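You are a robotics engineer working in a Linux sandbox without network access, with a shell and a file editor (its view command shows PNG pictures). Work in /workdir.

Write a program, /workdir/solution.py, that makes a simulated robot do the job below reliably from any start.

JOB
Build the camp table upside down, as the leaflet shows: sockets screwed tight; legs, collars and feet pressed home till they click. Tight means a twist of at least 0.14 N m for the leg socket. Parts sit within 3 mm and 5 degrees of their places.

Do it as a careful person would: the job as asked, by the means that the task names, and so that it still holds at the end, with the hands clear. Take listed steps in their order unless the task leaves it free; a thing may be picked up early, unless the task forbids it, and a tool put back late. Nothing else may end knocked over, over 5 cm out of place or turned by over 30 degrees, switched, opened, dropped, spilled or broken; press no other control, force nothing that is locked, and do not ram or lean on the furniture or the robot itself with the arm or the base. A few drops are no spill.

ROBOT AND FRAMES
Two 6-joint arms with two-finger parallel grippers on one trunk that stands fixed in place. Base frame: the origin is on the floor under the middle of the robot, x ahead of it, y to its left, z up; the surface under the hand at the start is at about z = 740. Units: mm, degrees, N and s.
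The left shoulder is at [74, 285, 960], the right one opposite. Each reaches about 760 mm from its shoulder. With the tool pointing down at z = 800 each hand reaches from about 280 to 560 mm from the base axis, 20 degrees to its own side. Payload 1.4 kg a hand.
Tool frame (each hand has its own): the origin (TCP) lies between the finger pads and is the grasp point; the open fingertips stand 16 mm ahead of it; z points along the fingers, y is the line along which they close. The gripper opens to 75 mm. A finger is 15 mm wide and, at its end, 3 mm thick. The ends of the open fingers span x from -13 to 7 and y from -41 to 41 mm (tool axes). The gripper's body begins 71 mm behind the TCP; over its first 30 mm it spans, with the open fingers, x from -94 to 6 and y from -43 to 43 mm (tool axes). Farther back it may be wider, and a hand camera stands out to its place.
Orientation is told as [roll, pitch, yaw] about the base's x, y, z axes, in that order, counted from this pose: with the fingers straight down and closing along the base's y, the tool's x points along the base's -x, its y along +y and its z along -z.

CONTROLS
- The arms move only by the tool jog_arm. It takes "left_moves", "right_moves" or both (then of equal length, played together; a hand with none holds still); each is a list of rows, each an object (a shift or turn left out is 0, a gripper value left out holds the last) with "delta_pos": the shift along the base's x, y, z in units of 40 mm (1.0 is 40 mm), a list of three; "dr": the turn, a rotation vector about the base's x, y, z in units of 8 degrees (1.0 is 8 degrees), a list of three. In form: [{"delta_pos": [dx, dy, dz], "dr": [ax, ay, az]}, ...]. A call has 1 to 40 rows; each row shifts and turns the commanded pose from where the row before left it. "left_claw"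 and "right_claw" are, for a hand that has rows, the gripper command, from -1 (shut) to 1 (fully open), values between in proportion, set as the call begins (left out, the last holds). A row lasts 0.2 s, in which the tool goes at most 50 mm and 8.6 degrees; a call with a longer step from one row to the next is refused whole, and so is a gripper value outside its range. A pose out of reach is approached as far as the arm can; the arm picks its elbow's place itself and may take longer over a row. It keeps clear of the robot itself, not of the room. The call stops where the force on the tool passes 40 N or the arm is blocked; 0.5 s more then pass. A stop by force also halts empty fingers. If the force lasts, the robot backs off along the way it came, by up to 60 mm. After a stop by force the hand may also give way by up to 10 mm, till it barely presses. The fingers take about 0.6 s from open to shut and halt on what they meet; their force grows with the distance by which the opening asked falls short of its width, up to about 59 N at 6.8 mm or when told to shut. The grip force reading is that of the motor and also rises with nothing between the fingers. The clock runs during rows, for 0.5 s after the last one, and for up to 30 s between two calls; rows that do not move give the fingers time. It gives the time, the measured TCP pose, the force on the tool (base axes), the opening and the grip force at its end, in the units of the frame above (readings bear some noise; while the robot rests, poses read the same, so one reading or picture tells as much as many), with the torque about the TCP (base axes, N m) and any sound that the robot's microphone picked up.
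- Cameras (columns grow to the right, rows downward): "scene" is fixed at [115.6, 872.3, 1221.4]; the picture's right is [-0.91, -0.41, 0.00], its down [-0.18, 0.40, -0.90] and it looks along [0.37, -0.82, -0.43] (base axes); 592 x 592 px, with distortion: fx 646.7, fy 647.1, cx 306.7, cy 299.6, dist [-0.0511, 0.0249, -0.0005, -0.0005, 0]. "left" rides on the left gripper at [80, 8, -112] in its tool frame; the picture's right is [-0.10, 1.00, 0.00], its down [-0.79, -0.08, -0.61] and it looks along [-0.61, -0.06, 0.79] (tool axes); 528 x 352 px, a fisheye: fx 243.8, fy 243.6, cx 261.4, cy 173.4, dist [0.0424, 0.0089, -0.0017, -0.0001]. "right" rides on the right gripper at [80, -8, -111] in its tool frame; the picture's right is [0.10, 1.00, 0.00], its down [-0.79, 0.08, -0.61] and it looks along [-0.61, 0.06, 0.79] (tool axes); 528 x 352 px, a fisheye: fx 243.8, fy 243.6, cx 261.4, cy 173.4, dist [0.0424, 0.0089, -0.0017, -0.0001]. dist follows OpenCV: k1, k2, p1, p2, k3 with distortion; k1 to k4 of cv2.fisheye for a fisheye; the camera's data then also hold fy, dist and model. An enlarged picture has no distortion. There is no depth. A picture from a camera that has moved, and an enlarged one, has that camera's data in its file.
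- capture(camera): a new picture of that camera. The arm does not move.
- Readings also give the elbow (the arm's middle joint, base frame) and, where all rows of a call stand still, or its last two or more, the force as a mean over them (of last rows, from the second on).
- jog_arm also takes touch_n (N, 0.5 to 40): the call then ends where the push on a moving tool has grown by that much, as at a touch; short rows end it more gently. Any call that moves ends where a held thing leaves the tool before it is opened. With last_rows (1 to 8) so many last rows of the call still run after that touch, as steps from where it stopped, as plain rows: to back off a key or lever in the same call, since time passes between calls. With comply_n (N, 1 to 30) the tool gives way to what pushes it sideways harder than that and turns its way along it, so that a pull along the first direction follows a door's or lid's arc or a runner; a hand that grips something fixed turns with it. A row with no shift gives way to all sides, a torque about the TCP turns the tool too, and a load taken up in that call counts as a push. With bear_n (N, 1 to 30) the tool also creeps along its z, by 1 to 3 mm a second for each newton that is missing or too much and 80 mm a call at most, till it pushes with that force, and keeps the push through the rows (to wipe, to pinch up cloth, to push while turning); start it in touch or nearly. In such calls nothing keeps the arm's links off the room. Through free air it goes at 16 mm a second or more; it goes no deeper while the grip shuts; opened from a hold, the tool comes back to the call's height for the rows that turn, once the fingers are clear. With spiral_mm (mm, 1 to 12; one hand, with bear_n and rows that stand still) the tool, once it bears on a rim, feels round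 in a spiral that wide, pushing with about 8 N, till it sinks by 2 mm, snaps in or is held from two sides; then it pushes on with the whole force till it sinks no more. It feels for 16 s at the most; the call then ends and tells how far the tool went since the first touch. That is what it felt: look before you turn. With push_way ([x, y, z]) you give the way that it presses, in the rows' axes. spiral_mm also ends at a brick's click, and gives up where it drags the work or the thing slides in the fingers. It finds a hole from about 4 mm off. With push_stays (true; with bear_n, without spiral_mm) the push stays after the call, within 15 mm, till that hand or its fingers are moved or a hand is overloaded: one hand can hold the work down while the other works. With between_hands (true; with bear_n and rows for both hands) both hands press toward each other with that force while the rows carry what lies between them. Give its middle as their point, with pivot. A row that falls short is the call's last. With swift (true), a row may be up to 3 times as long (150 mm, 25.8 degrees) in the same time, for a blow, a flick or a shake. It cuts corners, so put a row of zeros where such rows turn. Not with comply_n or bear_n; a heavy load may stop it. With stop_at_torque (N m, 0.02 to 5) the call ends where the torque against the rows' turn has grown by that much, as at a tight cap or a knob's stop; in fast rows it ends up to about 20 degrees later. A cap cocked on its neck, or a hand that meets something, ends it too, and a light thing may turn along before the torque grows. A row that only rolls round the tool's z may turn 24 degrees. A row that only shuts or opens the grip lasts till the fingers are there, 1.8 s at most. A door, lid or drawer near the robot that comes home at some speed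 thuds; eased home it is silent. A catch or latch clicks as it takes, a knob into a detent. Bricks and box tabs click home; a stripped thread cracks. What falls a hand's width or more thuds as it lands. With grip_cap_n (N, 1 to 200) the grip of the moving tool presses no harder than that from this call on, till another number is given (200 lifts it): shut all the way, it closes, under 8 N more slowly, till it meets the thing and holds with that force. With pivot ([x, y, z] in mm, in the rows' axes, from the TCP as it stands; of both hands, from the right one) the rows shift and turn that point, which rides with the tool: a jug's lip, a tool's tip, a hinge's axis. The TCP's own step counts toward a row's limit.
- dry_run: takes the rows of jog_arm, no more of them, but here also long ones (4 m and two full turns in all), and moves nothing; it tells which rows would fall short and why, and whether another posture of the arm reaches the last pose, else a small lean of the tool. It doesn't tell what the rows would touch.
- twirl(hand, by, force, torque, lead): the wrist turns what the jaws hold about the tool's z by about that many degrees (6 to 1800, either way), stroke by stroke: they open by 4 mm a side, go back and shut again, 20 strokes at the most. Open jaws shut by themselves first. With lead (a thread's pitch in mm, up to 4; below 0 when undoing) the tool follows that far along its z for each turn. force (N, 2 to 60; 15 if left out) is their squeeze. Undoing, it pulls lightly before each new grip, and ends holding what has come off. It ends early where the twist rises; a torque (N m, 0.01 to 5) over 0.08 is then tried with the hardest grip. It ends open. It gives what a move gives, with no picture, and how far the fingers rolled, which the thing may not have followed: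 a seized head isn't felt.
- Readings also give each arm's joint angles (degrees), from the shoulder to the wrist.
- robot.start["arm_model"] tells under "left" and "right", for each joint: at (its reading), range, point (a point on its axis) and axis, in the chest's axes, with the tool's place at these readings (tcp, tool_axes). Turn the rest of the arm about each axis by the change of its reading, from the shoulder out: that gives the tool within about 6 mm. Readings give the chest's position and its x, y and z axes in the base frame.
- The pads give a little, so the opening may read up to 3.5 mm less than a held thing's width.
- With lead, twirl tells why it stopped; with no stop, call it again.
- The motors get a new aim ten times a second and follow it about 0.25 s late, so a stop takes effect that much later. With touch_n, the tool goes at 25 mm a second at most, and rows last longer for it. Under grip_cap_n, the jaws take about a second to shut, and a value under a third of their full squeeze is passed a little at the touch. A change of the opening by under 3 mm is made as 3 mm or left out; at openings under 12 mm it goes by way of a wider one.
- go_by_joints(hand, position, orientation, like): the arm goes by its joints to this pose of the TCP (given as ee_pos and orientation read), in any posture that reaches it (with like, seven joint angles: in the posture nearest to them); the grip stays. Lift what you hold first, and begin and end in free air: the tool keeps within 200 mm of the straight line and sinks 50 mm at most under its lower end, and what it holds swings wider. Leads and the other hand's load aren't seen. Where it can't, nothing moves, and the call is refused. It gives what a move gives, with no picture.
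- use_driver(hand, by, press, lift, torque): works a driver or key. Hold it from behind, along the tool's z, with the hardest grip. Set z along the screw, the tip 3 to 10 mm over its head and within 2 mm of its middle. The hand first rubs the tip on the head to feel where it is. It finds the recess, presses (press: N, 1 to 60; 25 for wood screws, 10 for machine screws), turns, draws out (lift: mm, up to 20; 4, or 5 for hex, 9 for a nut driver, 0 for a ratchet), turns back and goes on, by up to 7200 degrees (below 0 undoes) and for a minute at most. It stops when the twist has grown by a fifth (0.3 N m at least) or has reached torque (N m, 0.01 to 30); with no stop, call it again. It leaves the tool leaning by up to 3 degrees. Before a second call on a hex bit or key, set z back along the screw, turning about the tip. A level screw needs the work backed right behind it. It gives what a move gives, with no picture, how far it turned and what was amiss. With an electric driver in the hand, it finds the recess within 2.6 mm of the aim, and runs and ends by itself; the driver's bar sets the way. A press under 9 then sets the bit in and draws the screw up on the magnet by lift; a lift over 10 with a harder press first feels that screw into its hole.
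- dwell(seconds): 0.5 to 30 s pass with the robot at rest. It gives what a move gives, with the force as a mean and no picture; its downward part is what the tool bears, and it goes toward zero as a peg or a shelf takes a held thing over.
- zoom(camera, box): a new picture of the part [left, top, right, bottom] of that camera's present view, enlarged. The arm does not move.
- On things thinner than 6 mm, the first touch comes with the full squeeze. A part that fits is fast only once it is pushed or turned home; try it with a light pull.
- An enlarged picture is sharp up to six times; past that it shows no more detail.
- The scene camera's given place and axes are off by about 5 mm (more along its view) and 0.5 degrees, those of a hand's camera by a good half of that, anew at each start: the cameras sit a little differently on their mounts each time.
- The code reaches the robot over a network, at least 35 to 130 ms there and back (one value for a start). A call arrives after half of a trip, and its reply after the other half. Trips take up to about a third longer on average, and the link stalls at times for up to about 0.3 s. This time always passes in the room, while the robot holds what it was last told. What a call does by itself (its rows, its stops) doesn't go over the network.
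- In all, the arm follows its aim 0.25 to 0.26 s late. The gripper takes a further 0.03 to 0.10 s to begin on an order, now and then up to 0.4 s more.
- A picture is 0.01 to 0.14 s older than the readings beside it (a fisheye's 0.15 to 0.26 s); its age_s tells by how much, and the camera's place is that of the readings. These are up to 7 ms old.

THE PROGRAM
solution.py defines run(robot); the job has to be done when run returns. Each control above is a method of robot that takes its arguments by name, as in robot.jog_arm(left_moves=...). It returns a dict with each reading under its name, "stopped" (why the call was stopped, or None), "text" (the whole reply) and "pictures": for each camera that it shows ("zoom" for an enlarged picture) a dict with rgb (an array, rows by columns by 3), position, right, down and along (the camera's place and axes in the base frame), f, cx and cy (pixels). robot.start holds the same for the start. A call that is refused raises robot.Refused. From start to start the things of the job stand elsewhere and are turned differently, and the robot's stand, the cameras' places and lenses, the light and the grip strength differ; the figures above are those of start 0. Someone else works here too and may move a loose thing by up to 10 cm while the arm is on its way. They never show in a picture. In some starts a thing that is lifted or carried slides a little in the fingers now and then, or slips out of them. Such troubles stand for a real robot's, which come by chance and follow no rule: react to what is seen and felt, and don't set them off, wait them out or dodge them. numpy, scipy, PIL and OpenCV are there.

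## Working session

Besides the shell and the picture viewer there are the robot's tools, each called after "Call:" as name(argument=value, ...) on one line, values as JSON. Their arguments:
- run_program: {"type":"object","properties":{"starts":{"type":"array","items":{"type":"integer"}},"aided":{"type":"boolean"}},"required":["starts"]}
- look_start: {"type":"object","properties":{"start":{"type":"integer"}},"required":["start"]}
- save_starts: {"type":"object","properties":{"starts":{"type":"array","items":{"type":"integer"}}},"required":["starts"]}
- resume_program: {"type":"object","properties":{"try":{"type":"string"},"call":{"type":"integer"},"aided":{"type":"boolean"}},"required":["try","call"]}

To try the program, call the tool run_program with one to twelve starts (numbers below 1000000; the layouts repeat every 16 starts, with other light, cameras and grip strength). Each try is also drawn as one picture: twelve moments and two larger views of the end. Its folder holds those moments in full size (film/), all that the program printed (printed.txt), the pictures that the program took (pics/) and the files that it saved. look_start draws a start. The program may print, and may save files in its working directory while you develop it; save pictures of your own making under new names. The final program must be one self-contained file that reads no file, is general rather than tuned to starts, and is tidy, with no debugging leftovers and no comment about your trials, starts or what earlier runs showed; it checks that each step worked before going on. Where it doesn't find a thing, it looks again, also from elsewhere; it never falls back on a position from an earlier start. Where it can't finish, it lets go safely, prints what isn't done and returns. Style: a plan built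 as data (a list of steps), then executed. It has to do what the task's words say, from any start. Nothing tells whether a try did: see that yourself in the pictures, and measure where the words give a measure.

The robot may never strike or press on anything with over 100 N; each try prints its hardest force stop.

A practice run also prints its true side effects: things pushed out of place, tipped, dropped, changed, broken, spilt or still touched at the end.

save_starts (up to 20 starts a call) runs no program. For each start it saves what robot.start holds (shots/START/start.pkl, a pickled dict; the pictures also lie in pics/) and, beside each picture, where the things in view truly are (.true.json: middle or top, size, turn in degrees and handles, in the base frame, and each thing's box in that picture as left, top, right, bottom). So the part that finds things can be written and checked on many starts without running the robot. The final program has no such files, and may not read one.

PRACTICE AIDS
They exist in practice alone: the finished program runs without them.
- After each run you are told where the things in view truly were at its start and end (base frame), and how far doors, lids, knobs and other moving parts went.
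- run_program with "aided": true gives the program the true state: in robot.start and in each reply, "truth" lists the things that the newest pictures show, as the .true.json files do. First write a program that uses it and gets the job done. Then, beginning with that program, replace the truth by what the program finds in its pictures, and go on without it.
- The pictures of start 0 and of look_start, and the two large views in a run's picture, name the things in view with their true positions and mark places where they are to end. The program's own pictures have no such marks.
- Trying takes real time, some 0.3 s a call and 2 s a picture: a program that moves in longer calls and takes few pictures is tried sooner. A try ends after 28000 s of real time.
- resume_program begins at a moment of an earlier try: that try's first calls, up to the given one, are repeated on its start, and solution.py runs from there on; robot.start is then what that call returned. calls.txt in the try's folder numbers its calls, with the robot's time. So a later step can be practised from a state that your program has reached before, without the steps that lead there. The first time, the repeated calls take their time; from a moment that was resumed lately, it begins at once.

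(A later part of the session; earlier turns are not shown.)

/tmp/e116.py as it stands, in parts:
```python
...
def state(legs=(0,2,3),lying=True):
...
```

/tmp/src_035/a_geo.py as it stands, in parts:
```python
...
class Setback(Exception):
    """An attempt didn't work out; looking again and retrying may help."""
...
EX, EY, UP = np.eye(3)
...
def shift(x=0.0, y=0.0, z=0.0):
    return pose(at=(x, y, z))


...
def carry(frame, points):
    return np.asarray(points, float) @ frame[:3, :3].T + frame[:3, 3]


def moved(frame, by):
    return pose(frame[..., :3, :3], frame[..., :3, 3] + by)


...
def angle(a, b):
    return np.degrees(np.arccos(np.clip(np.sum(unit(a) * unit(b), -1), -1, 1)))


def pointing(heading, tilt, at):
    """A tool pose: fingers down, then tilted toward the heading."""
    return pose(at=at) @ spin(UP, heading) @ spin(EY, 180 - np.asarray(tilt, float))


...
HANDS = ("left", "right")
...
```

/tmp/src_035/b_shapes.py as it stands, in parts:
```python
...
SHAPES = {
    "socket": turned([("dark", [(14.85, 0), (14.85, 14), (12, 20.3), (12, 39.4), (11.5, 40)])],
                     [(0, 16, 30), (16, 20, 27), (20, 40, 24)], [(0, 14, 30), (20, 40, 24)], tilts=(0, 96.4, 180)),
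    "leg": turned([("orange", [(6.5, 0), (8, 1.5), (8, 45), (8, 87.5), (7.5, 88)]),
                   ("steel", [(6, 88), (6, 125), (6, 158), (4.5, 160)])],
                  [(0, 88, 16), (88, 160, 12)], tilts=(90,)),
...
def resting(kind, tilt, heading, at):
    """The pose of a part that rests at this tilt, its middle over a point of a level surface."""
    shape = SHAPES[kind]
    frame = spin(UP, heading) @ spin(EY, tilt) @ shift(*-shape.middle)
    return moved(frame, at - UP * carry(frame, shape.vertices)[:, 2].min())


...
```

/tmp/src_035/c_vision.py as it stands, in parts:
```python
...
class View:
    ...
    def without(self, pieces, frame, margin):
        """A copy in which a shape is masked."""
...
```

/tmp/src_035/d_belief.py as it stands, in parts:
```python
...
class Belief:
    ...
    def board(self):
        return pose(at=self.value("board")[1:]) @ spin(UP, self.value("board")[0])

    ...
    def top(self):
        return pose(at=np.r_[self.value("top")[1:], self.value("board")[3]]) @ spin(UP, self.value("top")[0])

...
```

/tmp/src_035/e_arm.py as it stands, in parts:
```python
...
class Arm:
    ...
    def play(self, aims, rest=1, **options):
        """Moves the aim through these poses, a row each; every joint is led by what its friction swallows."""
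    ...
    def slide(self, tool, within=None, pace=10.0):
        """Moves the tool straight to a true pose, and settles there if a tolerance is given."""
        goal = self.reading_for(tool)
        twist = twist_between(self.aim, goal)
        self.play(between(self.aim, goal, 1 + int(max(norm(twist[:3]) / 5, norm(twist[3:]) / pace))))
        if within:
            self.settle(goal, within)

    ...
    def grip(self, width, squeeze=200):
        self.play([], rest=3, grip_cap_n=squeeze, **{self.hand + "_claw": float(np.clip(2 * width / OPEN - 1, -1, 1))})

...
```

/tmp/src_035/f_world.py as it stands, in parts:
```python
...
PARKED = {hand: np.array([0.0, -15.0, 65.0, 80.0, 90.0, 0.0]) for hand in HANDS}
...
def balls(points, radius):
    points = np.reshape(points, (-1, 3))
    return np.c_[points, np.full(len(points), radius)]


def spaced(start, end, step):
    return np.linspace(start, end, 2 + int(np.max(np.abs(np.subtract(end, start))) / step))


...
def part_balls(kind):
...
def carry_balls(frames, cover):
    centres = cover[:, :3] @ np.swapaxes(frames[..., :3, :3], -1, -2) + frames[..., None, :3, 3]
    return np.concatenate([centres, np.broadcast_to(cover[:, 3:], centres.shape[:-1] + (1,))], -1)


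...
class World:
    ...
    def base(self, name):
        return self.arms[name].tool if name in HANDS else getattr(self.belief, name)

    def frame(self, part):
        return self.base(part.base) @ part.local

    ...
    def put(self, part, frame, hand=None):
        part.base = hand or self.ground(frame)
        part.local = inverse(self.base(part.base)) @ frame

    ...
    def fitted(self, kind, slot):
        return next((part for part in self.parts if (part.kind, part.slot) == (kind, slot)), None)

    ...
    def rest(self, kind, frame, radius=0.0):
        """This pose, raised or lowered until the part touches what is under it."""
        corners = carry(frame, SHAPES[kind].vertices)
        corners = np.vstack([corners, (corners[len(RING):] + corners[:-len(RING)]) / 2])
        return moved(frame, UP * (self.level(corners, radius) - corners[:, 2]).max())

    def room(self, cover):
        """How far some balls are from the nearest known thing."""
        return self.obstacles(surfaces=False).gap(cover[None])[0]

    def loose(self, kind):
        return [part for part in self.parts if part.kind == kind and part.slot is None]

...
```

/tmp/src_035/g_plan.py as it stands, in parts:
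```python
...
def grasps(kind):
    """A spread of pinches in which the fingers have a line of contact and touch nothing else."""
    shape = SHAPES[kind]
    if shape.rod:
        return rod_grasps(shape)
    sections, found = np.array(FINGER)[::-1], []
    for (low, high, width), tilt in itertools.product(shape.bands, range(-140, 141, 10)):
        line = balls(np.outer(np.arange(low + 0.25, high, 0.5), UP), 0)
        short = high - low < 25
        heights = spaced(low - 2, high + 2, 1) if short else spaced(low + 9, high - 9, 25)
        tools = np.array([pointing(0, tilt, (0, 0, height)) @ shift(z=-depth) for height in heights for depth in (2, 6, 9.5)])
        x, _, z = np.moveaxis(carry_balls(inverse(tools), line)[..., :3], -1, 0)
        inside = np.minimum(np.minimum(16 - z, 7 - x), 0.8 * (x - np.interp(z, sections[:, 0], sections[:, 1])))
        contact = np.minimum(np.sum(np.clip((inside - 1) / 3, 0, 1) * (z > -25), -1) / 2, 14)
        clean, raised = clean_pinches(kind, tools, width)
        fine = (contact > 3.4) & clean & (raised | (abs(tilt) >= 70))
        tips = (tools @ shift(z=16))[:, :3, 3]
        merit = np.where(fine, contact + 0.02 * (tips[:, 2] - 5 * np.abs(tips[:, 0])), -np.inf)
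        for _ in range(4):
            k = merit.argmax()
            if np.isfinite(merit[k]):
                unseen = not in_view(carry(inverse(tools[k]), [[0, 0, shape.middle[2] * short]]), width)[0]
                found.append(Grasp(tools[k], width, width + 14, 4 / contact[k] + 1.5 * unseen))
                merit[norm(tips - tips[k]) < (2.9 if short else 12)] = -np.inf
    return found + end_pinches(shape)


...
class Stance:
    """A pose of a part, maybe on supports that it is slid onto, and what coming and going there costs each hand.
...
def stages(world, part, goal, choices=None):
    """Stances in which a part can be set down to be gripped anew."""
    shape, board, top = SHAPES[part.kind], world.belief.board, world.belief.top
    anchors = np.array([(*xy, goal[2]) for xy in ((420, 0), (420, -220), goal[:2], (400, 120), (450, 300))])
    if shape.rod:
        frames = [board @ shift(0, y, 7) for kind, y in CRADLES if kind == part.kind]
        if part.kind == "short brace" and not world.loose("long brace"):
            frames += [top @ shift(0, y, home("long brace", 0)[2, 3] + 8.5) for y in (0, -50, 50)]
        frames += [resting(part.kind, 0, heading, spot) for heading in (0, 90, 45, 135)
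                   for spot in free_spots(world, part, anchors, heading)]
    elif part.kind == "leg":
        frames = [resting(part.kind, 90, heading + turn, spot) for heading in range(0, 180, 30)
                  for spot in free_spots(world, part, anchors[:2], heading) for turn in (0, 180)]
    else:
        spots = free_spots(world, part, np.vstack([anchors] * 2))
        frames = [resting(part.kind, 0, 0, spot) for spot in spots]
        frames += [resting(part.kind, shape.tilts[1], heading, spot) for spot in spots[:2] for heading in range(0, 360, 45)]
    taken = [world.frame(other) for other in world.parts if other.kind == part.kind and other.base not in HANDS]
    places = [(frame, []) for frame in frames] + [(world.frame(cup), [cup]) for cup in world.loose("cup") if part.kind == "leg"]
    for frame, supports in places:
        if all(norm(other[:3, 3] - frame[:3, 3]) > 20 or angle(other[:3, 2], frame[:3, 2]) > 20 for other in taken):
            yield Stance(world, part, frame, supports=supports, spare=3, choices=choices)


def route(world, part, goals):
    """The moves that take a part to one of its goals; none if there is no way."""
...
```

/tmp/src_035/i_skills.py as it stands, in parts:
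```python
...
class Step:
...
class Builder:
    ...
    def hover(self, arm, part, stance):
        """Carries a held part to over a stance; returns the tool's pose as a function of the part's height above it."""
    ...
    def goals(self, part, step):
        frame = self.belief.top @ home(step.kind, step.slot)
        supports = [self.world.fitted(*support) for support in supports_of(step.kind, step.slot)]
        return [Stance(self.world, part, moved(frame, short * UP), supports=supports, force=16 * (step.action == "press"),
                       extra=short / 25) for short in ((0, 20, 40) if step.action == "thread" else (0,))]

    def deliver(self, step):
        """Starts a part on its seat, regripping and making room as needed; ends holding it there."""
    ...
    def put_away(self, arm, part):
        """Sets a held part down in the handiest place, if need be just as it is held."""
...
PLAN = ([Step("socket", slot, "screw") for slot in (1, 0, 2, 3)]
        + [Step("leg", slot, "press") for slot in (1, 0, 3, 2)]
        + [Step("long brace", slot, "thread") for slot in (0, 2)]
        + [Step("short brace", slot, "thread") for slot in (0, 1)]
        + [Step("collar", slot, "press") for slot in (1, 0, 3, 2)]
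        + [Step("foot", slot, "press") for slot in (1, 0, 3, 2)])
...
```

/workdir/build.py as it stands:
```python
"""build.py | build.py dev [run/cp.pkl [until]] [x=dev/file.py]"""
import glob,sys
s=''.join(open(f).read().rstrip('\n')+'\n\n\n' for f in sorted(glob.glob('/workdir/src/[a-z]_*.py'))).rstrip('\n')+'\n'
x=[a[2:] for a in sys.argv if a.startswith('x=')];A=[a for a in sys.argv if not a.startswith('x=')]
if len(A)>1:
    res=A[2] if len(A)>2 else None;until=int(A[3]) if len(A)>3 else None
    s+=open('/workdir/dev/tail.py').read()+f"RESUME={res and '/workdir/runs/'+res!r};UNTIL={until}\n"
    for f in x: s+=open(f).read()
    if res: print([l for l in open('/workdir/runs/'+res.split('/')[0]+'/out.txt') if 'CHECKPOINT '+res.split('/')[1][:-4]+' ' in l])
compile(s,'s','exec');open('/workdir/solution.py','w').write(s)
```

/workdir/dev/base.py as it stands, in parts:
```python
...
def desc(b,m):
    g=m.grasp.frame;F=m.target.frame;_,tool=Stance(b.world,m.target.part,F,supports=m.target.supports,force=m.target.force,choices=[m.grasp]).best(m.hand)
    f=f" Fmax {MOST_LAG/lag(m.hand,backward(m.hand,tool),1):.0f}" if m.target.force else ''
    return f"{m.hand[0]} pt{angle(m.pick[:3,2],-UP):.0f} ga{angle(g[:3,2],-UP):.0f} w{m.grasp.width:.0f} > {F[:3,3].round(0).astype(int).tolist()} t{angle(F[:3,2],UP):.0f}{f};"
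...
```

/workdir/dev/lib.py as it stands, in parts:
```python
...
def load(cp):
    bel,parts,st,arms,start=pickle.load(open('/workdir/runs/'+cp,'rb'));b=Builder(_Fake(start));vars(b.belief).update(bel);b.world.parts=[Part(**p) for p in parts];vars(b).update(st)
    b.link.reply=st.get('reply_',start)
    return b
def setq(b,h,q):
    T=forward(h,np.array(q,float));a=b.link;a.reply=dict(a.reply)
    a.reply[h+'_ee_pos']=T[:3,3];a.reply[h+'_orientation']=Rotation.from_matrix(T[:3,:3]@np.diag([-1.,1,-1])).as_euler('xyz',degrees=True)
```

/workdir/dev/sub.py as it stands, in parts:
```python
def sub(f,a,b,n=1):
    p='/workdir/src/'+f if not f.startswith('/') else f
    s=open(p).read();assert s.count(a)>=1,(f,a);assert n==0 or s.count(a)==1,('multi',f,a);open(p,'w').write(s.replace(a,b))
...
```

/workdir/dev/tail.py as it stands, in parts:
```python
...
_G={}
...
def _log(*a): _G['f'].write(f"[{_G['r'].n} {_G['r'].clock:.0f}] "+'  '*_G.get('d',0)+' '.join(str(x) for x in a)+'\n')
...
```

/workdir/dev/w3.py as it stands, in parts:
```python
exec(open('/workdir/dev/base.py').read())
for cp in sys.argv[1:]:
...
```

```bash
cd /workdir; cat dev/sub.py; python - <<'E'
exec(open('/workdir/dev/sub.py').read())
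sub('g_plan.py','''    """A spread of pinches in which the fingers have a line of contact and touch nothing else."""
''','''    """A spread of pinches in which the fingers have a line of contact and touch nothing else.

    A leg also has flat ones, whose fingertips clear a surface that it lies on.
    """
''')
sub('g_plan.py','''    for (low, high, width), tilt in itertools.product(shape.bands, range(-140, 141, 10)):
        line = balls(np.outer(np.arange(low + 0.25, high, 0.5), UP), 0)
        short = high - low < 25
        heights = spaced(low - 2, high + 2, 1) if short else spaced(low + 9, high - 9, 25)
        tools = np.array([pointing(0, tilt, (0, 0, height)) @ shift(z=-depth) for height in heights for depth in (2, 6, 9.5)])
''','''    ways = [(tilt, (2, 6, 9.5), 0.0) for tilt in range(-140, 141, 10)]
    for tilt in [side * tilt for side in (-1, 1) for tilt in range(50, 121, 10) if shape.long]:
        slant = math.radians(abs(tilt))
        ways.append((tilt, [16 - (5.3 - 7 * abs(math.cos(slant))) / math.sin(slant)], 0.8))
    for (low, high, width), (tilt, depths, extra) in itertools.product(shape.bands, ways):
        line = balls(np.outer(np.arange(low + 0.25, high, 0.5), UP), 0)
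        short = high - low < 25
        heights = spaced(low - 2, high + 2, 1) if short else spaced(low + 9, high - 9, 25)
        tools = np.array([pointing(0, tilt, (0, 0, height)) @ shift(z=-depth) for height in heights for depth in depths])
''')
sub('g_plan.py','4 / contact[k] + 1.5 * unseen))','4 / contact[k] + 1.5 * unseen + extra))')
sub('g_plan.py','''            yield Stance(world, part, frame, supports=supports, spare=3, choices=choices)
''','''            may_roll = part.kind == "leg" and not supports
            yield Stance(world, part, frame, supports=supports, extra=1.5 * may_roll, spare=3, choices=choices)
''')
E
cat > /tmp/e3.py <<'E'
__name__='x';exec(open('/tmp/e116.py').read())
print(len(grasps('leg')),[(round(angle(g.frame[:3,2],-UP))*int(np.sign(g.frame[0,2])),int(g.frame[2,3]),round(float(g.cost),1)) for g in grasps('leg') if g.width==16 and np.abs(carry(g.frame,[(7,0,16),(-5.6,0,16)])[:,0]*np.sign(g.frame[0,2])).max()<5.5])
for legs in((0,2,3),(0,2),(0,1,3),(1,2,3),(0,1,2)):
  b,W,L=state(legs);p=L[0];off=b.belief.board[:3,3]-[535,100,751];s=[k for k in range(4) if k not in legs][0]
  for at in((490,96,757),(470,-330,751))[:1+(legs==(0,2,3))]:
   for hd in(93,0,180,270,45):
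    W.put(p,resting('leg',90,hd,np.array(at)+off));t=time.time()
    print(legs,at,hd,[desc(b,m) for m in route(W,p,b.goals(p,Step('leg',s,'press')))],round(time.time()-t))
E
OMP_NUM_THREADS=1 python /tmp/e3.py
```

```text
def sub(f,a,b,n=1):
    p='/workdir/src/'+f if not f.startswith('/') else f
    s=open(p).read();assert s.count(a)>=1,(f,a);assert n==0 or s.count(a)==1,('multi',f,a);open(p,'w').write(s.replace(a,b))
def subfn(f,start,end,new):
    """replace from the text 'start' up to (not including) the text 'end'"""
    p='/workdir/src/'+f;s=open(p).read();i=s.index(start);j=s.index(end,i+1) if end else len(s);open(p,'w').write(s[:i]+new+s[j:])
296 [(-50, 88, 1.9), (-50, 65, 1.9), (-50, 41, 1.9), (-60, 85, 1.7), (-60, 62, 1.7), (-70, 83, 1.4), (-70, 60, 1.4), (-70, 36, 1.4), (-70, 13, 1.4), (-80, 81, 1.2), (-80, 57, 1.2), (-80, 34, 1.2), (-80, 11, 1.2), (-90, 79, 2.7), (-90, 55, 1.2), (-90, 32, 1.2), (-90, 9, 1.2), (-100, 76, 2.7), (-100, 53, 1.2), (-100, 30, 1.2), (-100, 6, 1.2), (-110, 74, 2.8), (-110, 51, 2.8), (-110, 27, 1.3), (-110, 4, 1.3), (-120, 72, 2.9), (-120, 48, 2.9), (-120, 25, 1.4), (-120, 2, 1.4), (50, 65, 1.3), (50, 88, 1.5), (60, 85, 1.4), (60, 62, 1.4), (60, 39, 1.4), (70, 83, 1.3), (70, 60, 1.3), (70, 36, 1.3), (70, 13, 1.3), (80, 81, 1.2), (80, 57, 1.2), (80, 34, 1.2), (80, 11, 1.2), (90, 79, 2.7), (90, 55, 1.2), (90, 32, 1.2), (90, 8, 1.2), (100, 76, 1.2), (100, 53, 1.2), (100, 30, 1.2), (100, 6, 1.2), (110, 74, 1.4), (110, 51, 1.4), (110, 27, 1.4), (110, 4, 1.4), (120, 72, 1.7), (120, 48, 1.7), (120, 25, 1.7), (120, 2, 1.7)]
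(0, 2, 3) (490, 96, 757) 93 ['l pt60 ga60 w16 > [568, 268, 775] t0 Fmax 13;'] 3
(0, 2, 3) (490, 96, 757) 0 ['r pt120 ga120 w16 > [499, 0, 765] t90;', 'l pt60 ga60 w16 > [568, 268, 775] t0 Fmax 13;'] 6
(0, 2, 3) (490, 96, 757) 180 ['l pt60 ga60 w16 > [568, 268, 775] t0 Fmax 15;'] 1
(0, 2, 3) (490, 96, 757) 270 ['r pt50 ga50 w16 > [657, -294, 751] t0;', 'r pt50 ga50 w16 > [661, -123, 751] t0;', 'l pt80 ga80 w12 > [568, 268, 775] t0 Fmax 15;'] 5
(0, 2, 3) (490, 96, 757) 45 ['l pt80 ga80 w16 > [568, 268, 775] t0 Fmax 15;'] 1
(0, 2, 3) (470, -330, 751) 93 ['r pt70 ga70 w16 > [661, -123, 751] t0;', 'l pt80 ga80 w12 > [568, 268, 775] t0 Fmax 15;'] 6
(0, 2, 3) (470, -330, 751) 0 ['r pt80 ga80 w16 > [568, 268, 775] t0 Fmax 6;'] 4
(0, 2, 3) (470, -330, 751) 180 ['r pt60 ga60 w12 > [657, -294, 751] t0;', 'r pt50 ga50 w16 > [661, -123, 751] t0;', 'l pt80 ga80 w12 > [568, 268, 775] t0 Fmax 15;'] 6
(0, 2, 3) (470, -330, 751) 270 ['r pt70 ga70 w16 > [661, -123, 751] t0;', 'l pt80 ga80 w12 > [568, 268, 775] t0 Fmax 15;'] 4
(0, 2, 3) (470, -330, 751) 45 ['r pt80 ga80 w16 > [568, 268, 775] t0 Fmax 6;'] 5
(0, 2) (490, 96, 757) 93 ['l pt60 ga60 w16 > [568, 268, 775] t0 Fmax 13;'] 2
(0, 2) (490, 96, 757) 0 ['r pt120 ga120 w16 > [499, 0, 765] t90;', 'l pt60 ga60 w16 > [568, 268, 775] t0 Fmax 13;'] 4
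(0, 2) (490, 96, 757) 180 ['l pt60 ga60 w16 > [568, 268, 775] t0 Fmax 15;'] 1
(0, 2) (490, 96, 757) 270 ['r pt50 ga50 w16 > [658, -237, 751] t0;', 'r pt60 ga60 w16 > [661, -123, 751] t0;', 'l pt80 ga80 w12 > [568, 268, 775] t0 Fmax 15;'] 5
(0, 2) (490, 96, 757) 45 ['l pt80 ga80 w16 > [568, 268, 775] t0 Fmax 15;'] 1
(0, 1, 3) (490, 96, 757) 93 ['l pt60 ga60 w16 > [423, -7, 775] t0 Fmax 12;'] 2
(0, 1, 3) (490, 96, 757) 0 ['l pt110 ga110 w16 > [428, -71, 759] t90;', 'r pt80 ga80 w16 > [423, -7, 775] t0 Fmax 17;'] 2
(0, 1, 3) (490, 96, 757) 180 ['l pt70 ga70 w16 > [423, -7, 775] t0 Fmax 16;'] 1
(0, 1, 3) (490, 96, 757) 270 ['r pt50 ga50 w16 > [423, -7, 775] t0 Fmax 17;'] 1
(0, 1, 3) (490, 96, 757) 45 ['l pt80 ga80 w16 > [423, -7, 775] t0 Fmax 16;'] 1
(1, 2, 3) (490, 96, 757) 93 ['l pt60 ga60 w16 > [592, 9, 775] t0 Fmax 12;'] 2
(1, 2, 3) (490, 96, 757) 0 ['r pt110 ga110 w16 > [341, -333, 748] t90;', 'r pt70 ga70 w16 > [592, 9, 775] t0 Fmax 10;'] 5
(1, 2, 3) (490, 96, 757) 180 ['l pt70 ga70 w12 > [592, 9, 775] t0 Fmax 11;'] 1
(1, 2, 3) (490, 96, 757) 270 ['r pt60 ga60 w12 > [657, -294, 751] t0;', 'r pt40 ga40 w16 > [592, 9, 775] t0 Fmax 12;'] 3
(1, 2, 3) (490, 96, 757) 45 ['l pt90 ga90 w12 > [592, 9, 775] t0 Fmax 8;'] 1
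(0, 1, 2) (490, 96, 757) 93 ['l pt70 ga70 w16 > [399, 252, 775] t0 Fmax 23;'] 1
(0, 1, 2) (490, 96, 757) 0 ['r pt120 ga120 w16 > [499, 0, 765] t90;', 'l pt70 ga70 w16 > [399, 252, 775] t0 Fmax 23;'] 5
(0, 1, 2) (490, 96, 757) 180 ['l pt70 ga70 w16 > [399, 252, 775] t0 Fmax 23;'] 1
(0, 1, 2) (490, 96, 757) 270 ['l pt80 ga80 w16 > [399, 252, 775] t0 Fmax 23;'] 1
(0, 1, 2) (490, 96, 757) 45 ['l pt70 ga70 w16 > [399, 252, 775] t0 Fmax 22;'] 1
```

```bash
cd /workdir; cat src/h_find.py; grep -c "leg didn't go on" runs/03[0-4]*/out.txt | grep -v ":0"
```

```text
# ---------------------------------------------------------------- finding loose parts

FAIR_FIT = {"socket": 0.58, "leg": 0.5, "long brace": 0.55, "short brace": 0.55, "collar": 0.45, "foot": 0.68}
LOOKALIKES = {kind: list(kinds) for kinds in (("socket", "foot"), ("collar",), ("leg",), ("long brace", "short brace"))
              for kind in kinds}
SURVEY = [[(-40, -280), (-60, -440), (-165, -130)],
          [(120, -470), (195, -300), (-165, -330), (195, -390)],
          [(205, -290), (-165, 60), (-150, -530), (195, -345), (60, -540), (0, -200)],
          [(0, 0), (-165, 250), (0, 300), (140, 100), (0, 480), (220, 330), (-160, 480)]]


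def disc(diameter):
    return cv2.getStructuringElement(cv2.MORPH_ELLIPSE, (diameter, diameter))


def streaks(cue, length):
    """What of a map belongs to straight lines of this many cells: edges, rods, shadows and wood grain."""
    wide, found = cv2.dilate(cue, disc(3)), []
    for way in RING[:len(RING) // 2] * (length // 2):
        ends = np.rint([length // 2 - way, length // 2 + way]).astype(int)
        found.append(cv2.morphologyEx(wide, cv2.MORPH_OPEN, cv2.line(np.zeros((length, length), np.uint8), *ends, 1)))
    return np.max(found, 0).clip(0)


def peaks(values, seen, size):
    """How far patches of a map, under so many cells across, rise above what is seen around them."""
    sums, counts = (cv2.blur(np.float32(image), (61, 61)) for image in (values * seen, seen))
    return cv2.morphologyEx(np.float32(np.where(seen, values, sums / (counts + 1e-4))), cv2.MORPH_TOPHAT, disc(size))


def suspects(world, view):
    """Places where something unknown stands out from the table, clearest first, with the kinds it may be."""
    xs, ys = np.arange(TABLE_LOW[0] - 30, 330, 2.0), np.arange(TABLE_LOW[1] + 10, TABLE_HIGH[1], 2.0)
    ground = carry(world.belief.board, np.stack(np.broadcast_arrays(xs[:, None], ys[None], 4.0), -1))
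    pixels, rays = view.project(ground), ground - view.frame[:3, 3]
    colour = view.sample(view.image, pixels)
    shows = (view.sample(view.hidden, pixels, 1) == 0) & (angle(rays, -UP) < 66) & (angle(rays, view.frame[:3, 2]) < 55)
    shows[xs < TABLE_LOW[0] + 6] = False
    seen = shows & ((angle(rays, -UP) < 52) | (world.level(ground, 25) > world.belief.board[2, 3]))
    dark = peaks(-np.log(colour.max(-1) + 10), seen, 27) / 0.3 * greyness(colour)
    on_wood = peaks(tint(colour, "blue"), seen, 19) * greyness(colour)
    cues = [(tint(colour, "blue") - 0.4, ["collar"]), (tint(colour, "orange") - 0.9, ["leg"]),
            (np.maximum(dark, on_wood), ["socket", "foot"]), (dark, ["long brace", "short brace"])]
    found = []
    for cue, kinds in cues:
        cue = np.float32(cue * (shows if kinds == ["collar"] else seen))
        if not SHAPES[kinds[0]].long:
            cue -= streaks(cue, 35)
        cue = cv2.GaussianBlur(cv2.morphologyEx(cue, cv2.MORPH_OPEN, disc(3)), (0, 0), 2.0)
        for i, j in np.argwhere((cue > 0.4) & (cue == cv2.dilate(cue, disc(19)))):
            near = (slice(max(i - 9, 0), i + 10), slice(max(j - 9, 0), j + 10))
            found.append((cue[i, j] + 9 * (kinds == ["collar"]), np.average(ground[near], (0, 1), cue[near].clip(0) ** 2), kinds))
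    return [entry[1:] for entry in sorted(found, key=lambda entry: -entry[0])]


def leans(kind, frame):
    return min(abs(angle(frame[:3, 2], UP) - tilt) for tilt in SHAPES[kind].tilts) > 7


def refine(world, view, kind, frame):
    """Fits a part from a close guess; it rests on what is under it."""
    tilt = 6 if leans(kind, frame) else 0.7
    fit = fit_shape([view], SHAPES[kind].pieces, world.rest(kind, frame, -1.5), doubt([tilt, tilt, 4], [1.5, 1.5, 0.8]),
                    SHAPES[kind].middle)
    rested = world.rest(kind, fit.frame, -1.5)
    return replace(fit, frame=rested) if abs(rested[2, 3] - fit.frame[2, 3]) < 4 else fit


def grounded(world, view, kind, frame):
    """A pose, sunk along the line of sight till the part rests on something."""
    sight = carry(frame, SHAPES[kind].middle) - view.frame[:3, 3]
    tries = (moved(frame, sight / sight[2] * rise) for rise in range(-18, 19))
    return next((low for low in tries if world.rest(kind, low, -1.5)[2, 3] < low[2, 3] + 0.5), frame)


def lying_at(world, kind, point, tilts):
    """Poses in which a part may lie if its most striking place is at a point."""
    shape = SHAPES[kind]
    striking = np.array([shape.rod, 0, min(shape.middle[2], 44)])
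    frames = [resting(kind, tilt, heading, point) for tilt in tilts
              for heading in (range(0, 360, 3 if shape.long else 12) if tilt % 180 or shape.rod else [0])]
    return [(kind, world.rest(kind, moved(frame, frame[:3, :3] @ (shape.middle - striking)))) for frame in frames]


def identify(world, view, point, kinds):
    """The kind and fit that best explain what lies at a point, in any pose that it can rest in."""
    def fits(candidates, count):
        chosen = []
        for _, kind, frame in search(view, candidates, 28):
            axes = [known[:3, 2] for other, known in chosen if other == kind]
            if len(axes) < count and all(angle(frame[:3, 2], axis) > 25 for axis in axes):
                chosen.append((kind, frame))
        return [(kind, refine(world, view, kind, grounded(world, view, kind, frame))) for kind, frame in chosen]

    def merit(entry):
        kind, fit = entry
        return fit.quality + 0.12 * (kind == "socket") + 0.05 * (fit.frame[2, 2] > 0.9) - 0.06 * leans(kind, fit.frame)

    found = fits([guess for kind in kinds for guess in lying_at(world, kind, point, SHAPES[kind].tilts)], 3)
    if world.level(point, 30) != world.level(point, -30) and not SHAPES[kinds[0]].long:
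        found += fits([guess for kind in kinds for guess in lying_at(world, kind, point, (20, 40, 60, 78, 112, 128))], 2)
    return max(found, key=merit)


def shown(view, kind, frame):
    """The share of a part's outline that a picture shows."""
    hull = cv2.convexHull(np.float32(view.project(carry(frame, SHAPES[kind].vertices))))[:, 0]
    ahead = np.roll(hull, 1, 0)
    return np.average(1 - view.sample(view.hidden, np.linspace(hull, ahead, 7), 1).mean(0), weights=norm(ahead - hull))


@dataclass(eq=False)
class Sighting:
    """What a picture suggests: a kind, its fit, the share of it in view, and where it was seen from."""
    kind: str
    fit: Fit
    share: float
    eye: np.ndarray

    @property
    def middle(self):
        return carry(self.fit.frame, SHAPES[self.kind].middle)

    @property
    def clear(self):
        """Whether it needs no second look; a foot on its side is easily mistaken."""
        enough = self.share > 0.6 if self.kind != "foot" else self.share > 0.85 and self.fit.frame[2, 2] > 0.9
        return enough and self.fit.quality > FAIR_FIT[self.kind] + 0.13

    def bears_out(self, other):
        fair = all(one.fit.quality > FAIR_FIT[one.kind] and one.share > 0.4 for one in (self, other))
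        apart = angle(self.eye - self.middle, other.eye - self.middle) > 10
        return fair and apart and self.kind == other.kind and norm(self.middle - other.middle) < 7


def refit(world, view, part):
    """Fits a known part anew: a loose one may lie a little aside or have fallen over, a fitted one may sit too high or askew."""
    shape, before = SHAPES[part.kind], world.frame(part)
    if part.slot is not None:
        seat = world.belief.top @ home(part.kind, part.slot)
        rises = np.arange(1, 2 if part.kind == "leg" else TRAVEL[part.kind], 8)
        guesses = [seat @ shift(z=rise) @ spin(EY, pitch) for pitch in ((0, -5, 5) if shape.rod else (0,)) for rise in rises]
        return best_fit([view], shape.pieces, guesses, doubt([0.3, 2 if shape.rod else 0.3, 0.3], [0.8, 0.8, 3], seat[:3, :3]))
    if shape.long:
        return fit_shape([view], shape.pieces, before, doubt([0.7, 0.7, 2], [2.5, 2.5, 0.7]), shape.middle)
    turns = (-12, -6, 0, 6, 12) if before[2, 2] < 0.99 else (0,)
    found = search(view, [(part.kind, swung(before, world.middle(part), turn)) for turn in turns], 10)[0][2]
    guesses = [before] + [found] * int(norm((found - before)[:3, 3]) < 18)
    fit = max((refine(world, view, part.kind, frame) for frame in guesses), key=lambda fit: fit.quality)
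    if fit.quality < FAIR_FIT[part.kind] + 0.13:
        _, fallen = identify(world, view, world.middle(part), [part.kind])
        near = norm(carry(fallen.frame, shape.middle) - world.middle(part)) < 25
        if near and fallen.quality > max(fit.quality + 0.1, FAIR_FIT[part.kind]):
            return fallen
    return fit
```

```bash
cd /workdir; cat > /tmp/m1.py <<'E'
exec(open('/workdir/dev/base.py').read())
run=sys.argv[1]
def trial(cp,kind,tilt,hd,xy):
    b=load(f'{run}/cp{cp:02d}.pkl');W=b.world
    for h in HANDS: setq(b,h,PARKED[h])
    step=next(s for s in PLAN if s.kind==kind and not W.fitted(s.kind,s.slot))
    L=W.loose(kind);p=L[0]
    for o in L[1:]: W.parts.remove(o)
    F=W.rest(kind,resting(kind,tilt,hd,carry(b.belief.top if abs(xy[1])<150 else b.belief.board,(*xy,0))));W.put(p,F)
    if W.without([p]).room(carry_balls(F,part_balls(kind)))<0: return 'x'
    n=[0]
    def shift_aside(part,m): n[0]+=1;W.put(part,m.target.frame);part.slot=m.target.supports[0].slot if m.target.supports else None
    b.shift_aside=shift_aside;b.carry_out=lambda p,m:(None,None);b.survey=lambda k:None;b.confirm=lambda *a:None
    try: b.deliver(step);return str(n[0])
    except Setback as e: return 'FAIL'
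cps={}
for k in range(20):
    W=load(f'{run}/cp{k:02d}.pkl').world;s=next(s for s in PLAN if not W.fitted(s.kind,s.slot));cps.setdefault(s.kind,k)
for kind in sys.argv[2:]:
    kind=kind.replace('_',' ')
    for tilt in SHAPES[kind].tilts:
        for xy in((0,0),(20,60),(-60,-400)):
            t=time.time();print(kind,tilt,xy,[trial(cps[kind],kind,tilt,hd,xy) for hd in((0,) if tilt%180==0 and not SHAPES[kind].rod else(0,45,90) if SHAPES[kind].rod else (0,90,180,270))],round(time.time()-t),flush=True)
E
(OMP_NUM_THREADS=1 timeout 500 python /tmp/m1.py 034_start96 socket long_brace short_brace leg > /tmp/m1a.txt 2>&1 &) ; OMP_NUM_THREADS=1 timeout 500 python /tmp/m1.py 034_start96 collar foot > /tmp/m1b.txt 2>&1; sleep 5; cat /tmp/m1a.txt /tmp/m1b.txt
```

```text
socket 0 (0, 0) ['0'] 3
socket 0 (20, 60) ['0'] 0
socket 0 (-60, -400) ['x'] 0
socket 96.4 (0, 0) ['2', '0', '0', '1'] 13
socket 96.4 (20, 60) ['2', '1', 'x', '2'] 23
socket 96.4 (-60, -400) ['x', 'x', 'x', 'x'] 0
socket 180 (0, 0) ['2'] 7
socket 180 (20, 60) ['2'] 7
socket 180 (-60, -400) ['x'] 0
long brace 0 (0, 0) ['x', 'x', '0'] 1
long brace 0 (20, 60) ['x', 'x', 'x'] 0
long brace 0 (-60, -400) ['x', 'x', 'x'] 0
short brace 0 (0, 0) ['x', 'x', '0'] 1
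short brace 0 (20, 60) ['x', 'x', 'x'] 0
short brace 0 (-60, -400) ['x', 'x', 'x'] 0
leg 90 (0, 0) ['x', '0', 'x', '0'] 4
leg 90 (20, 60) ['x', 'x', 'x', '0'] 1
leg 90 (-60, -400) ['x', 'x', 'x', 'x'] 0
collar 0 (0, 0) ['1'] 9
collar 0 (20, 60) ['0'] 1
collar 0 (-60, -400) ['1'] 10
collar 90 (0, 0) ['1', '0', '2', '1'] 37
collar 90 (20, 60) ['FAIL', '1', 'FAIL', '2'] 23
collar 90 (-60, -400) ['0', '0', '1', '0'] 9
foot 0 (0, 0) ['1'] 6
foot 0 (20, 60) ['0'] 1
foot 0 (-60, -400) ['1'] 4
foot 85.4 (0, 0) ['0', '0', '0', '0'] 5
foot 85.4 (20, 60) ['1', '1', 'FAIL', '0'] 36
foot 85.4 (-60, -400) ['0', '0', '1', '0'] 17
foot 180 (0, 0) ['FAIL'] 51
foot 180 (20, 60) ['FAIL'] 10
foot 180 (-60, -400) ['1'] 10
```

```bash
cd /workdir; cat > dev/x_leg.py <<'E'

_place=Builder.place
def _place_x(self,arm,part,stance):
    if part.kind=='leg' and stance.supports and stance.supports[0].kind=='socket':
        n=_G['legs']=_G.get('legs',0)+1
        if n==1:
            _log('TEST lay down');cups=self.world.loose('cup')
            for c in cups: c.slot=9
            try: self.put_away(arm,part)
            finally:
                for c in cups: c.slot=None
            raise Setback('test: laid down')
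        if n in(3,5):
            _log('TEST drop')
            self.hover(arm,part,stance)
            d=(self.belief.top[:3,3]-stance.frame[:3,3])*(1,1,0)*0.8
            arm.slide(moved(arm.tool,d));arm.slide(moved(arm.tool,-30*UP))
            arm.grip(30);arm.play([],rest=8)
            arm.grip(0)
    return _place(self,arm,part,stance)
Builder.place=_place_x
E
python dev/lint.py; python build.py dev 033_start100/cp04.pkl 8 x=dev/x_leg.py; grep CHECKPOINT runs/033_start100/out.txt | head -6; grep "perform" runs/033_start100/out.txt | head -6
```

```text
unused ['run']
no attr set()
unused methods ['screw', 'thread']
lines 2624 long []
['[767 1347] CHECKPOINT cp04 pics 192 cpu 185\n']
[91 150] CHECKPOINT cp00 pics 57 cpu 75
[248 428] CHECKPOINT cp01 pics 87 cpu 92
[386 678] CHECKPOINT cp02 pics 114 cpu 105
[512 909] CHECKPOINT cp03 pics 139 cpu 121
[767 1347] CHECKPOINT cp04 pics 192 cpu 185
[819 1420] CHECKPOINT cp05 pics 202 cpu 194
[91 150] perform socket/1
[248 428] perform socket/0
[386 678] perform socket/2
[512 909] perform socket/3
[767 1347] perform leg/1
[819 1420] perform leg/0
```

Call:
resume_program(try="033_start100", call=767)

```text
start 100: the program ran to its end; ended at 2205 s after 586 calls; force stops 0; side effects: none; picture: runs/036_start100/film.png
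truly, at the start (base frame, mm): long brace middle [535.0, 485.0, 763.0], turned 0.0 degrees; short brace middle [535.0, 369.0, 763.0], turned 0.0 degrees; long brace middle [535.0, 427.0, 763.0], turned 0.0 degrees; short brace middle [535.0, 311.0, 763.0], turned 0.0 degrees; leg socket middle [354.0, -143.0, 754.0], turned -86.0 degrees; table leg middle [650.0, -112.0, 831.0], turned -90.0 degrees; lock collar middle [468.0, -89.0, 757.0], turned -134.0 degrees; rubber foot middle [565.0, -112.0, 762.0], turned -90.0 degrees; leg socket middle [491.0, -355.0, 754.0], turned 163.0 degrees; table leg middle [650.0, -169.0, 831.0], turned -90.0 degrees; lock collar middle [539.0, -190.0, 757.0], turned -96.0 degrees; rubber foot middle [419.0, -293.0, 762.0], turned -172.0 degrees; leg socket middle [696.0, -374.0, 754.0], turned -107.0 degrees; table leg middle [650.0, -226.0, 831.0], turned -90.0 degrees; lock collar middle [526.0, -228.0, 757.0], turned 9.0 degrees; rubber foot middle [565.0, -226.0, 762.0], turned -90.0 degrees
truly, at the end (base frame, mm): long brace middle [535.0, 485.0, 763.0], turned 0.0 degrees; short brace middle [535.0, 369.0, 763.0], turned 0.0 degrees; long brace middle [535.0, 427.0, 763.0], turned 0.0 degrees; short brace middle [535.0, 311.0, 763.0], turned 0.0 degrees; leg socket middle [591.0, 222.0, 777.0], turned -124.0 degrees; table leg middle [423.0, 245.0, 855.0], turned -37.0 degrees; lock collar middle [475.0, -224.0, 757.0], turned -152.0 degrees; rubber foot middle [565.0, -112.0, 762.0], turned -90.0 degrees; leg socket middle [557.0, -36.0, 777.0], turned 180.0 degrees; lock collar middle [539.0, -190.0, 757.0], turned -96.0 degrees; rubber foot middle [445.0, -214.0, 762.0], turned -162.0 degrees; leg socket middle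 [388.0, -13.0, 777.0], turned 98.0 degrees; table leg middle [557.0, -36.0, 855.0], turned -77.0 degrees; lock collar middle [526.0, -228.0, 757.0], turned 9.0 degrees; rubber foot middle [414.0, -146.0, 762.0], turned -84.0 degrees; leg socket middle [423.0, 245.0, 777.0], turned 101.0 degrees
```

```bash
cd /workdir; W=150 dev/o 036_start100 | grep -v -e ' sd ' -e 'fit leg' -e 'fit socket' -e 'gauge' -e '^ \[' -e 'identify' | head -150
```

```text
[767 0] fetch_early [leg/1 leg/0 leg/3 leg/2]
[767 0] CHECKPOINT cp00 pics 0 cpu 4
[767 0] perform leg/1
[767 0] press leg/1
[767 0] deliver leg/1
[767 0] route leg [ 661. -123.1 830.6] [M(left ga80+ w12 [ -5.9 0. 152. ] S[615.3 218.1 774.6]t0)] 3s
[767 0] grasp <leg board None> M(left ga80+ w12 [ -5.9 0. 152. ] S[615.3 218.1 774.6]t0)
[771 1364] remeasure left <leg board None>
[781 1375] TEST lay down
[781 1375] put_away left <leg left None>
[781 1375] place left <leg left None> S[ 395.3 -361.8 747.6]t90
[781 1375] SETBACK the leg can't be put there as it is held
[781 1375] FAILED _perform2 leg/1 the leg can't be put there as it is held
[781 1375] recover
[781 1375] free_hand left
[783 1378] put_away left <leg left None>
[783 1378] place left <leg left None> S[ 661. -123.1 750.6]t0
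[796 1391] fit cup [ 660.8 -124.5 772.8] tilt 0.0 q0.66 n68 moved [-0. 0. -0. -0.3 -1.5 0.2]
[799 1394] fit cup [ 661.4 -124.2 772.5] tilt 0.0 q0.64 n68 moved [-0. 0. -0. 0.4 -1.2 -0.2]
[799 1394] fit cup [ 658.9 -126.7 773.3] tilt 0.0 q0.58 n86 moved [-0. 0. -0. -2.2 -3.7 0.7]
[802 1398] seek [ 656.3 -124.5 920. ] [[ 661.1 -123. 772.7]] 6 [[0.1 0.1]
[807 1403] lower [ 656.3 -124.5 898. ] -1
[815 1420] CHECKPOINT cp01 pics 9 cpu 15
[815 1420] perform leg/0
[815 1420] press leg/0
[815 1420] confirm right <leg top 0>
[819 1429] remeasure right <leg top 0>
[820 1429] grasp <leg top 0> M(right ga30+ w12 [ -4.7 0. 123.2] S[574.2 -39.6 776.2]t0)
[829 1457] press [569.8 -42.9 901.7] 22.00
[839 1469] CHECKPOINT cp02 pics 13 cpu 34
[839 1469] perform leg/3
[839 1469] press leg/3
[839 1469] deliver leg/3
[839 1469] route leg [ 661. -123. 830.6] [M(right ga50+ w16 [-7.3 0. 85.1] S[450.8 244.6 774.6]t0)] 3s
[839 1469] grasp <leg board None> M(right ga50+ w16 [-7.3 0. 85.1] S[450.8 244.6 774.6]t0)
[842 1476] remeasure right <leg board None>
[848 1483] place right <leg right None> S[450.8 244.6 774.6]t0
[865 1503] seek [447.2 242.5 883. ] [[450.4 244.9 796.5]] 6 [[0. 0.]
[869 1507] lower [447.2 242.5 861. ] -1
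[873 1512] press [447.2 242.5 861. ] 22.00
[884 1525] CHECKPOINT cp03 pics 20 cpu 41
[884 1525] perform leg/2
[884 1525] press leg/2
[884 1525] confirm right <leg top 2>
[888 1532] remeasure right <leg top 2>
[889 1532] grasp <leg top 2> M(right ga10+ w12 [ -1.6 0. 106.4] S[405.9 -14.4 775.7]t0)
[895 1549] press [404.5 -15. 882. ] 22.00
[904 1560] CHECKPOINT cp04 pics 24 cpu 51
[904 1560] perform leg/1
[904 1560] press leg/1
[904 1560] deliver leg/1
[904 1560] route leg [ 659.6 -180.6 830.5] [M(right ga80+ w12 [ -5.9 0. 116. ] S[615.4 215. 774.5]t0)] 4s
[904 1560] grasp <leg board None> M(right ga80+ w12 [ -5.9 0. 116. ] S[615.4 215. 774.5]t0)
[907 1570] remeasure right <leg board None>
[912 1576] TEST drop
[926 1598] place right <leg right None> S[615.4 215. 774.5]t0
[943 1617] seek [614.2 213.7 911.2] [[615.1 215.8 796.5]] 6 [[ 0.1 -0. ]
[970 1645] seek [613. 210.8 912.8] [[611.8 213.5 796.4]] 6 [[ 0.1 -0.1]
[996 1672] seek [609.3 210.4 912.9] [[610.2 211.7 796.5]] 6 [[ 0.1 -0. ]
[1013 1689] SETBACK the leg didn't go on
[1013 1689] FAILED _perform2 leg/1 the leg didn't go on
[1013 1689] recover
[1013 1689] free_hand right
[1015 1691] put_away right <leg right None>
[1015 1691] place right <leg right None> S[ 661. -123.8 750.5]t0
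[1028 1712] fit cup [ 661.3 -125.3 773. ] tilt 0.0 q0.55 n46 moved [-0. 0. -0. 0.3 -1.5 0.4]
[1031 1716] fit cup [ 661.4 -125.3 772.9] tilt 0.0 q0.56 n45 moved [-0. 0. -0. 0.3 -1.3 0.4]
[1031 1716] fit cup [ 661.8 -120.4 774.1] tilt 0.0 q0.58 n86 moved [-0. 0. -0. 0.8 3.7 1.6]
[1035 1721] seek [ 660. -126.2 891.8] [[ 661.1 -124. 772.5]] 6 [[ 0.1 -0.1]
[1055 1740] fit cup [ 660.6 -122.4 774.8] tilt 0.0 q0.57 n82 moved [ 0. 0. 0. -0.5 1.7 2.2]
[1058 1744] fit cup [ 660.6 -122.4 774.7] tilt 0.0 q0.57 n82 moved [ 0. 0. 0. -0.4 1.6 2.2]
[1058 1744] fit cup [ 662.1 -126.5 774. ] tilt 0.0 q0.46 n56 moved [ 0. -0. -0. 1. -2.5 1.4]
[1059 1745] seek [ 660.6 -125.3 892.3] [[ 661.1 -124. 772.6]] 6 [[ 0.1 -0.1]
[1066 1752] lower [ 660.6 -125.3 870.3] -1
[1072 1757] fit cup [ 662.6 -125.6 773.5] tilt 0.0 q0.46 n54 moved [-0. 0. -0. 1.6 -1.5 0.9]
[1075 1762] fit cup [ 662.6 -125.6 773.5] tilt 0.0 q0.46 n54 moved [-0. 0. -0. 1.6 -1.4 0.9]
[1075 1762] fit cup [ 661.4 -119.7 774.8] tilt 0.0 q0.61 n86 moved [-0. -0. 0. 0.4 4.5 2.1]
[1076 1763] seek [ 660.4 -126.2 892.8] [[ 661. -124.2 772.6]] 6 [[ 0.1 -0.1]
[1084 1772] lower [ 660.4 -126.2 870.8] -1
[1087 1775] SETBACK the leg didn't go on
[1087 1775] FAILED g right the leg didn't go on
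[1087 1775] free_hand right
[1089 1778] put_away right <leg right None>
[1089 1778] place right <leg right None> S[ 656.7 -295.1 750.6]t0
[1101 1794] seek [ 655.1 -295.4 891.8] [[ 656.7 -295.1 772.6]] 6 [[3. 0.]
[1113 1806] lower [ 655.1 -295.4 869.8] -1
[1121 1814] seek [ 655. -295.3 891.8] [[ 656.7 -295.1 772.6]] 6 [[3. 0.]
[1130 1824] lower [ 655. -295.3 869.8] -1
[1138 1832] seek [ 654.9 -295.2 891.8] [[ 656.7 -295.1 772.6]] 6 [[3. 0.]
[1148 1842] lower [ 654.9 -295.2 869.8] -1
[1151 1846] SETBACK the leg didn't go on
[1151 1846] FAILED g right the leg didn't go on
[1151 1846] free_hand right
[1153 1848] put_away right <leg right None>
[1153 1848] place right <leg right None> S[ 659.6 -181.2 750.6]t0
[1164 1861] fit cup [ 659.2 -181.2 774.4] tilt 0.0 q0.51 n68 moved [-0. -0. 0. -0.4 -0.1 1.8]
[1168 1866] fit cup [ 659.2 -181.2 774.4] tilt 0.0 q0.51 n68 moved [-0. -0. 0. -0.4 -0.1 1.7]
[1168 1866] fit cup [ 660. -181.1 774.4] tilt 0.0 q0.44 n56 moved [0. 0. 0. 0.4 0. 1.8]
[1172 1870] SETBACK something is in the right hand's way
[1172 1870] FAILED g right something is in the right hand's way
[1172 1870] free_hand right
[1174 1873] put_away right <leg right None>
[1174 1873] place right <leg right None> S[ 659.6 -181.1 750.7]t0
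[1182 1884] fit cup [ 660.3 -182.7 773.6] tilt 0.0 q0.53 n68 moved [ 0. 0. 0. 0.8 -1.6 0.9]
[1185 1888] fit cup [ 660.2 -182.6 773.7] tilt 0.0 q0.53 n68 moved [ 0. 0. 0. 0.7 -1.5 1. ]
[1185 1888] fit cup [ 660.6 -181.6 773.8] tilt 0.0 q0.48 n54 moved [ 0. 0. -0. 1.1 -0.5 1.1]
[1189 1893] seek [ 658.7 -180.8 890.4] [[ 659.5 -181.1 772.7]] 6 [[ 0.1 -0.1]
[1207 1910] fit cup [ 660.2 -181.7 773.8] tilt 0.0 q0.57 n59 moved [ 0. -0. 0. 0.6 -0.6 1.1]
[1212 1916] fit cup [ 660.3 -181.8 773.7] tilt 0.0 q0.59 n59 moved [ 0. -0. 0. 0.7 -0.7 1. ]
[1212 1916] fit cup [ 660.8 -181. 773.8] tilt 0.0 q0.46 n55 moved [0. 0. 0. 1.3 0.1 1.1]
[1213 1918] seek [ 658.2 -179.9 892.3] [[ 659.6 -181.1 772.7]] 6 [[ 0.1 -0.1]
[1223 1928] lower [ 658.2 -179.9 870.3] -1
[1229 1934] fit cup [ 661.1 -182.5 773.1] tilt 0.0 q0.64 n62 moved [ 0. -0. 0. 1.5 -1.4 0.3]
[1233 1938] fit cup [ 661.1 -182.4 773.1] tilt 0.0 q0.63 n62 moved [ 0. -0. 0. 1.5 -1.3 0.3]
[1233 1938] fit cup [ 660.2 -181.7 774.2] tilt 0.0 q0.45 n55 moved [ 0. 0. 0. 0.7 -0.6 1.4]
[1235 1941] seek [ 658.9 -180. 893.8] [[ 659.6 -181.1 772.8]] 6 [[ 0.1 -0.1]
[1238 1944] lower [ 658.9 -180. 871.8] -1
[1241 1948] SETBACK the leg didn't go on
[1241 1948] FAILED g right the leg didn't go on
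[1244 1956] CHECKPOINT cp05 pics 82 cpu 92
[1244 1956] perform leg/1
[1244 1956] press leg/1
[1244 1956] deliver leg/1
[1244 1956] route leg [ 294.4 -305. 1198.2] [M(right ga80+ w16 [-5.9 0. 80. ] S[610.9 209.8 774.8]t0)] 4s
[1244 1956] grasp <leg right None> M(right ga80+ w16 [-5.9 0. 80. ] S[610.9 209.8 774.8]t0)
[1248 1967] remeasure right <leg right None>
[1249 1967] confirm right <leg right None>
[1250 1967] remeasure right <leg right None>
[1251 1967] SETBACK a leg isn't where it should be
[1251 1967] FAILED _perform2 leg/1 a leg isn't where it should be
[1251 1967] recover
[1251 1967] free_hand right
[1257 1977] survey {'socket': 4, 'leg': 4, 'long brace': 2, 'short brace': 2, 'collar': 4, 'foot': 4}
[1305 2086] CHECKPOINT cp06 pics 108 cpu 122
[1305 2086] perform leg/1
[1305 2086] press leg/1
[1305 2086] deliver leg/1
[1351 2200] SETBACK no leg can be found
[1351 2200] FAILED _perform2 leg/1 no leg can be found
[1351 2200] recover
[1353 2205] CHECKPOINT cp99 pics 129 cpu 145
[1353 2205] END pics 129 cpu 145
```

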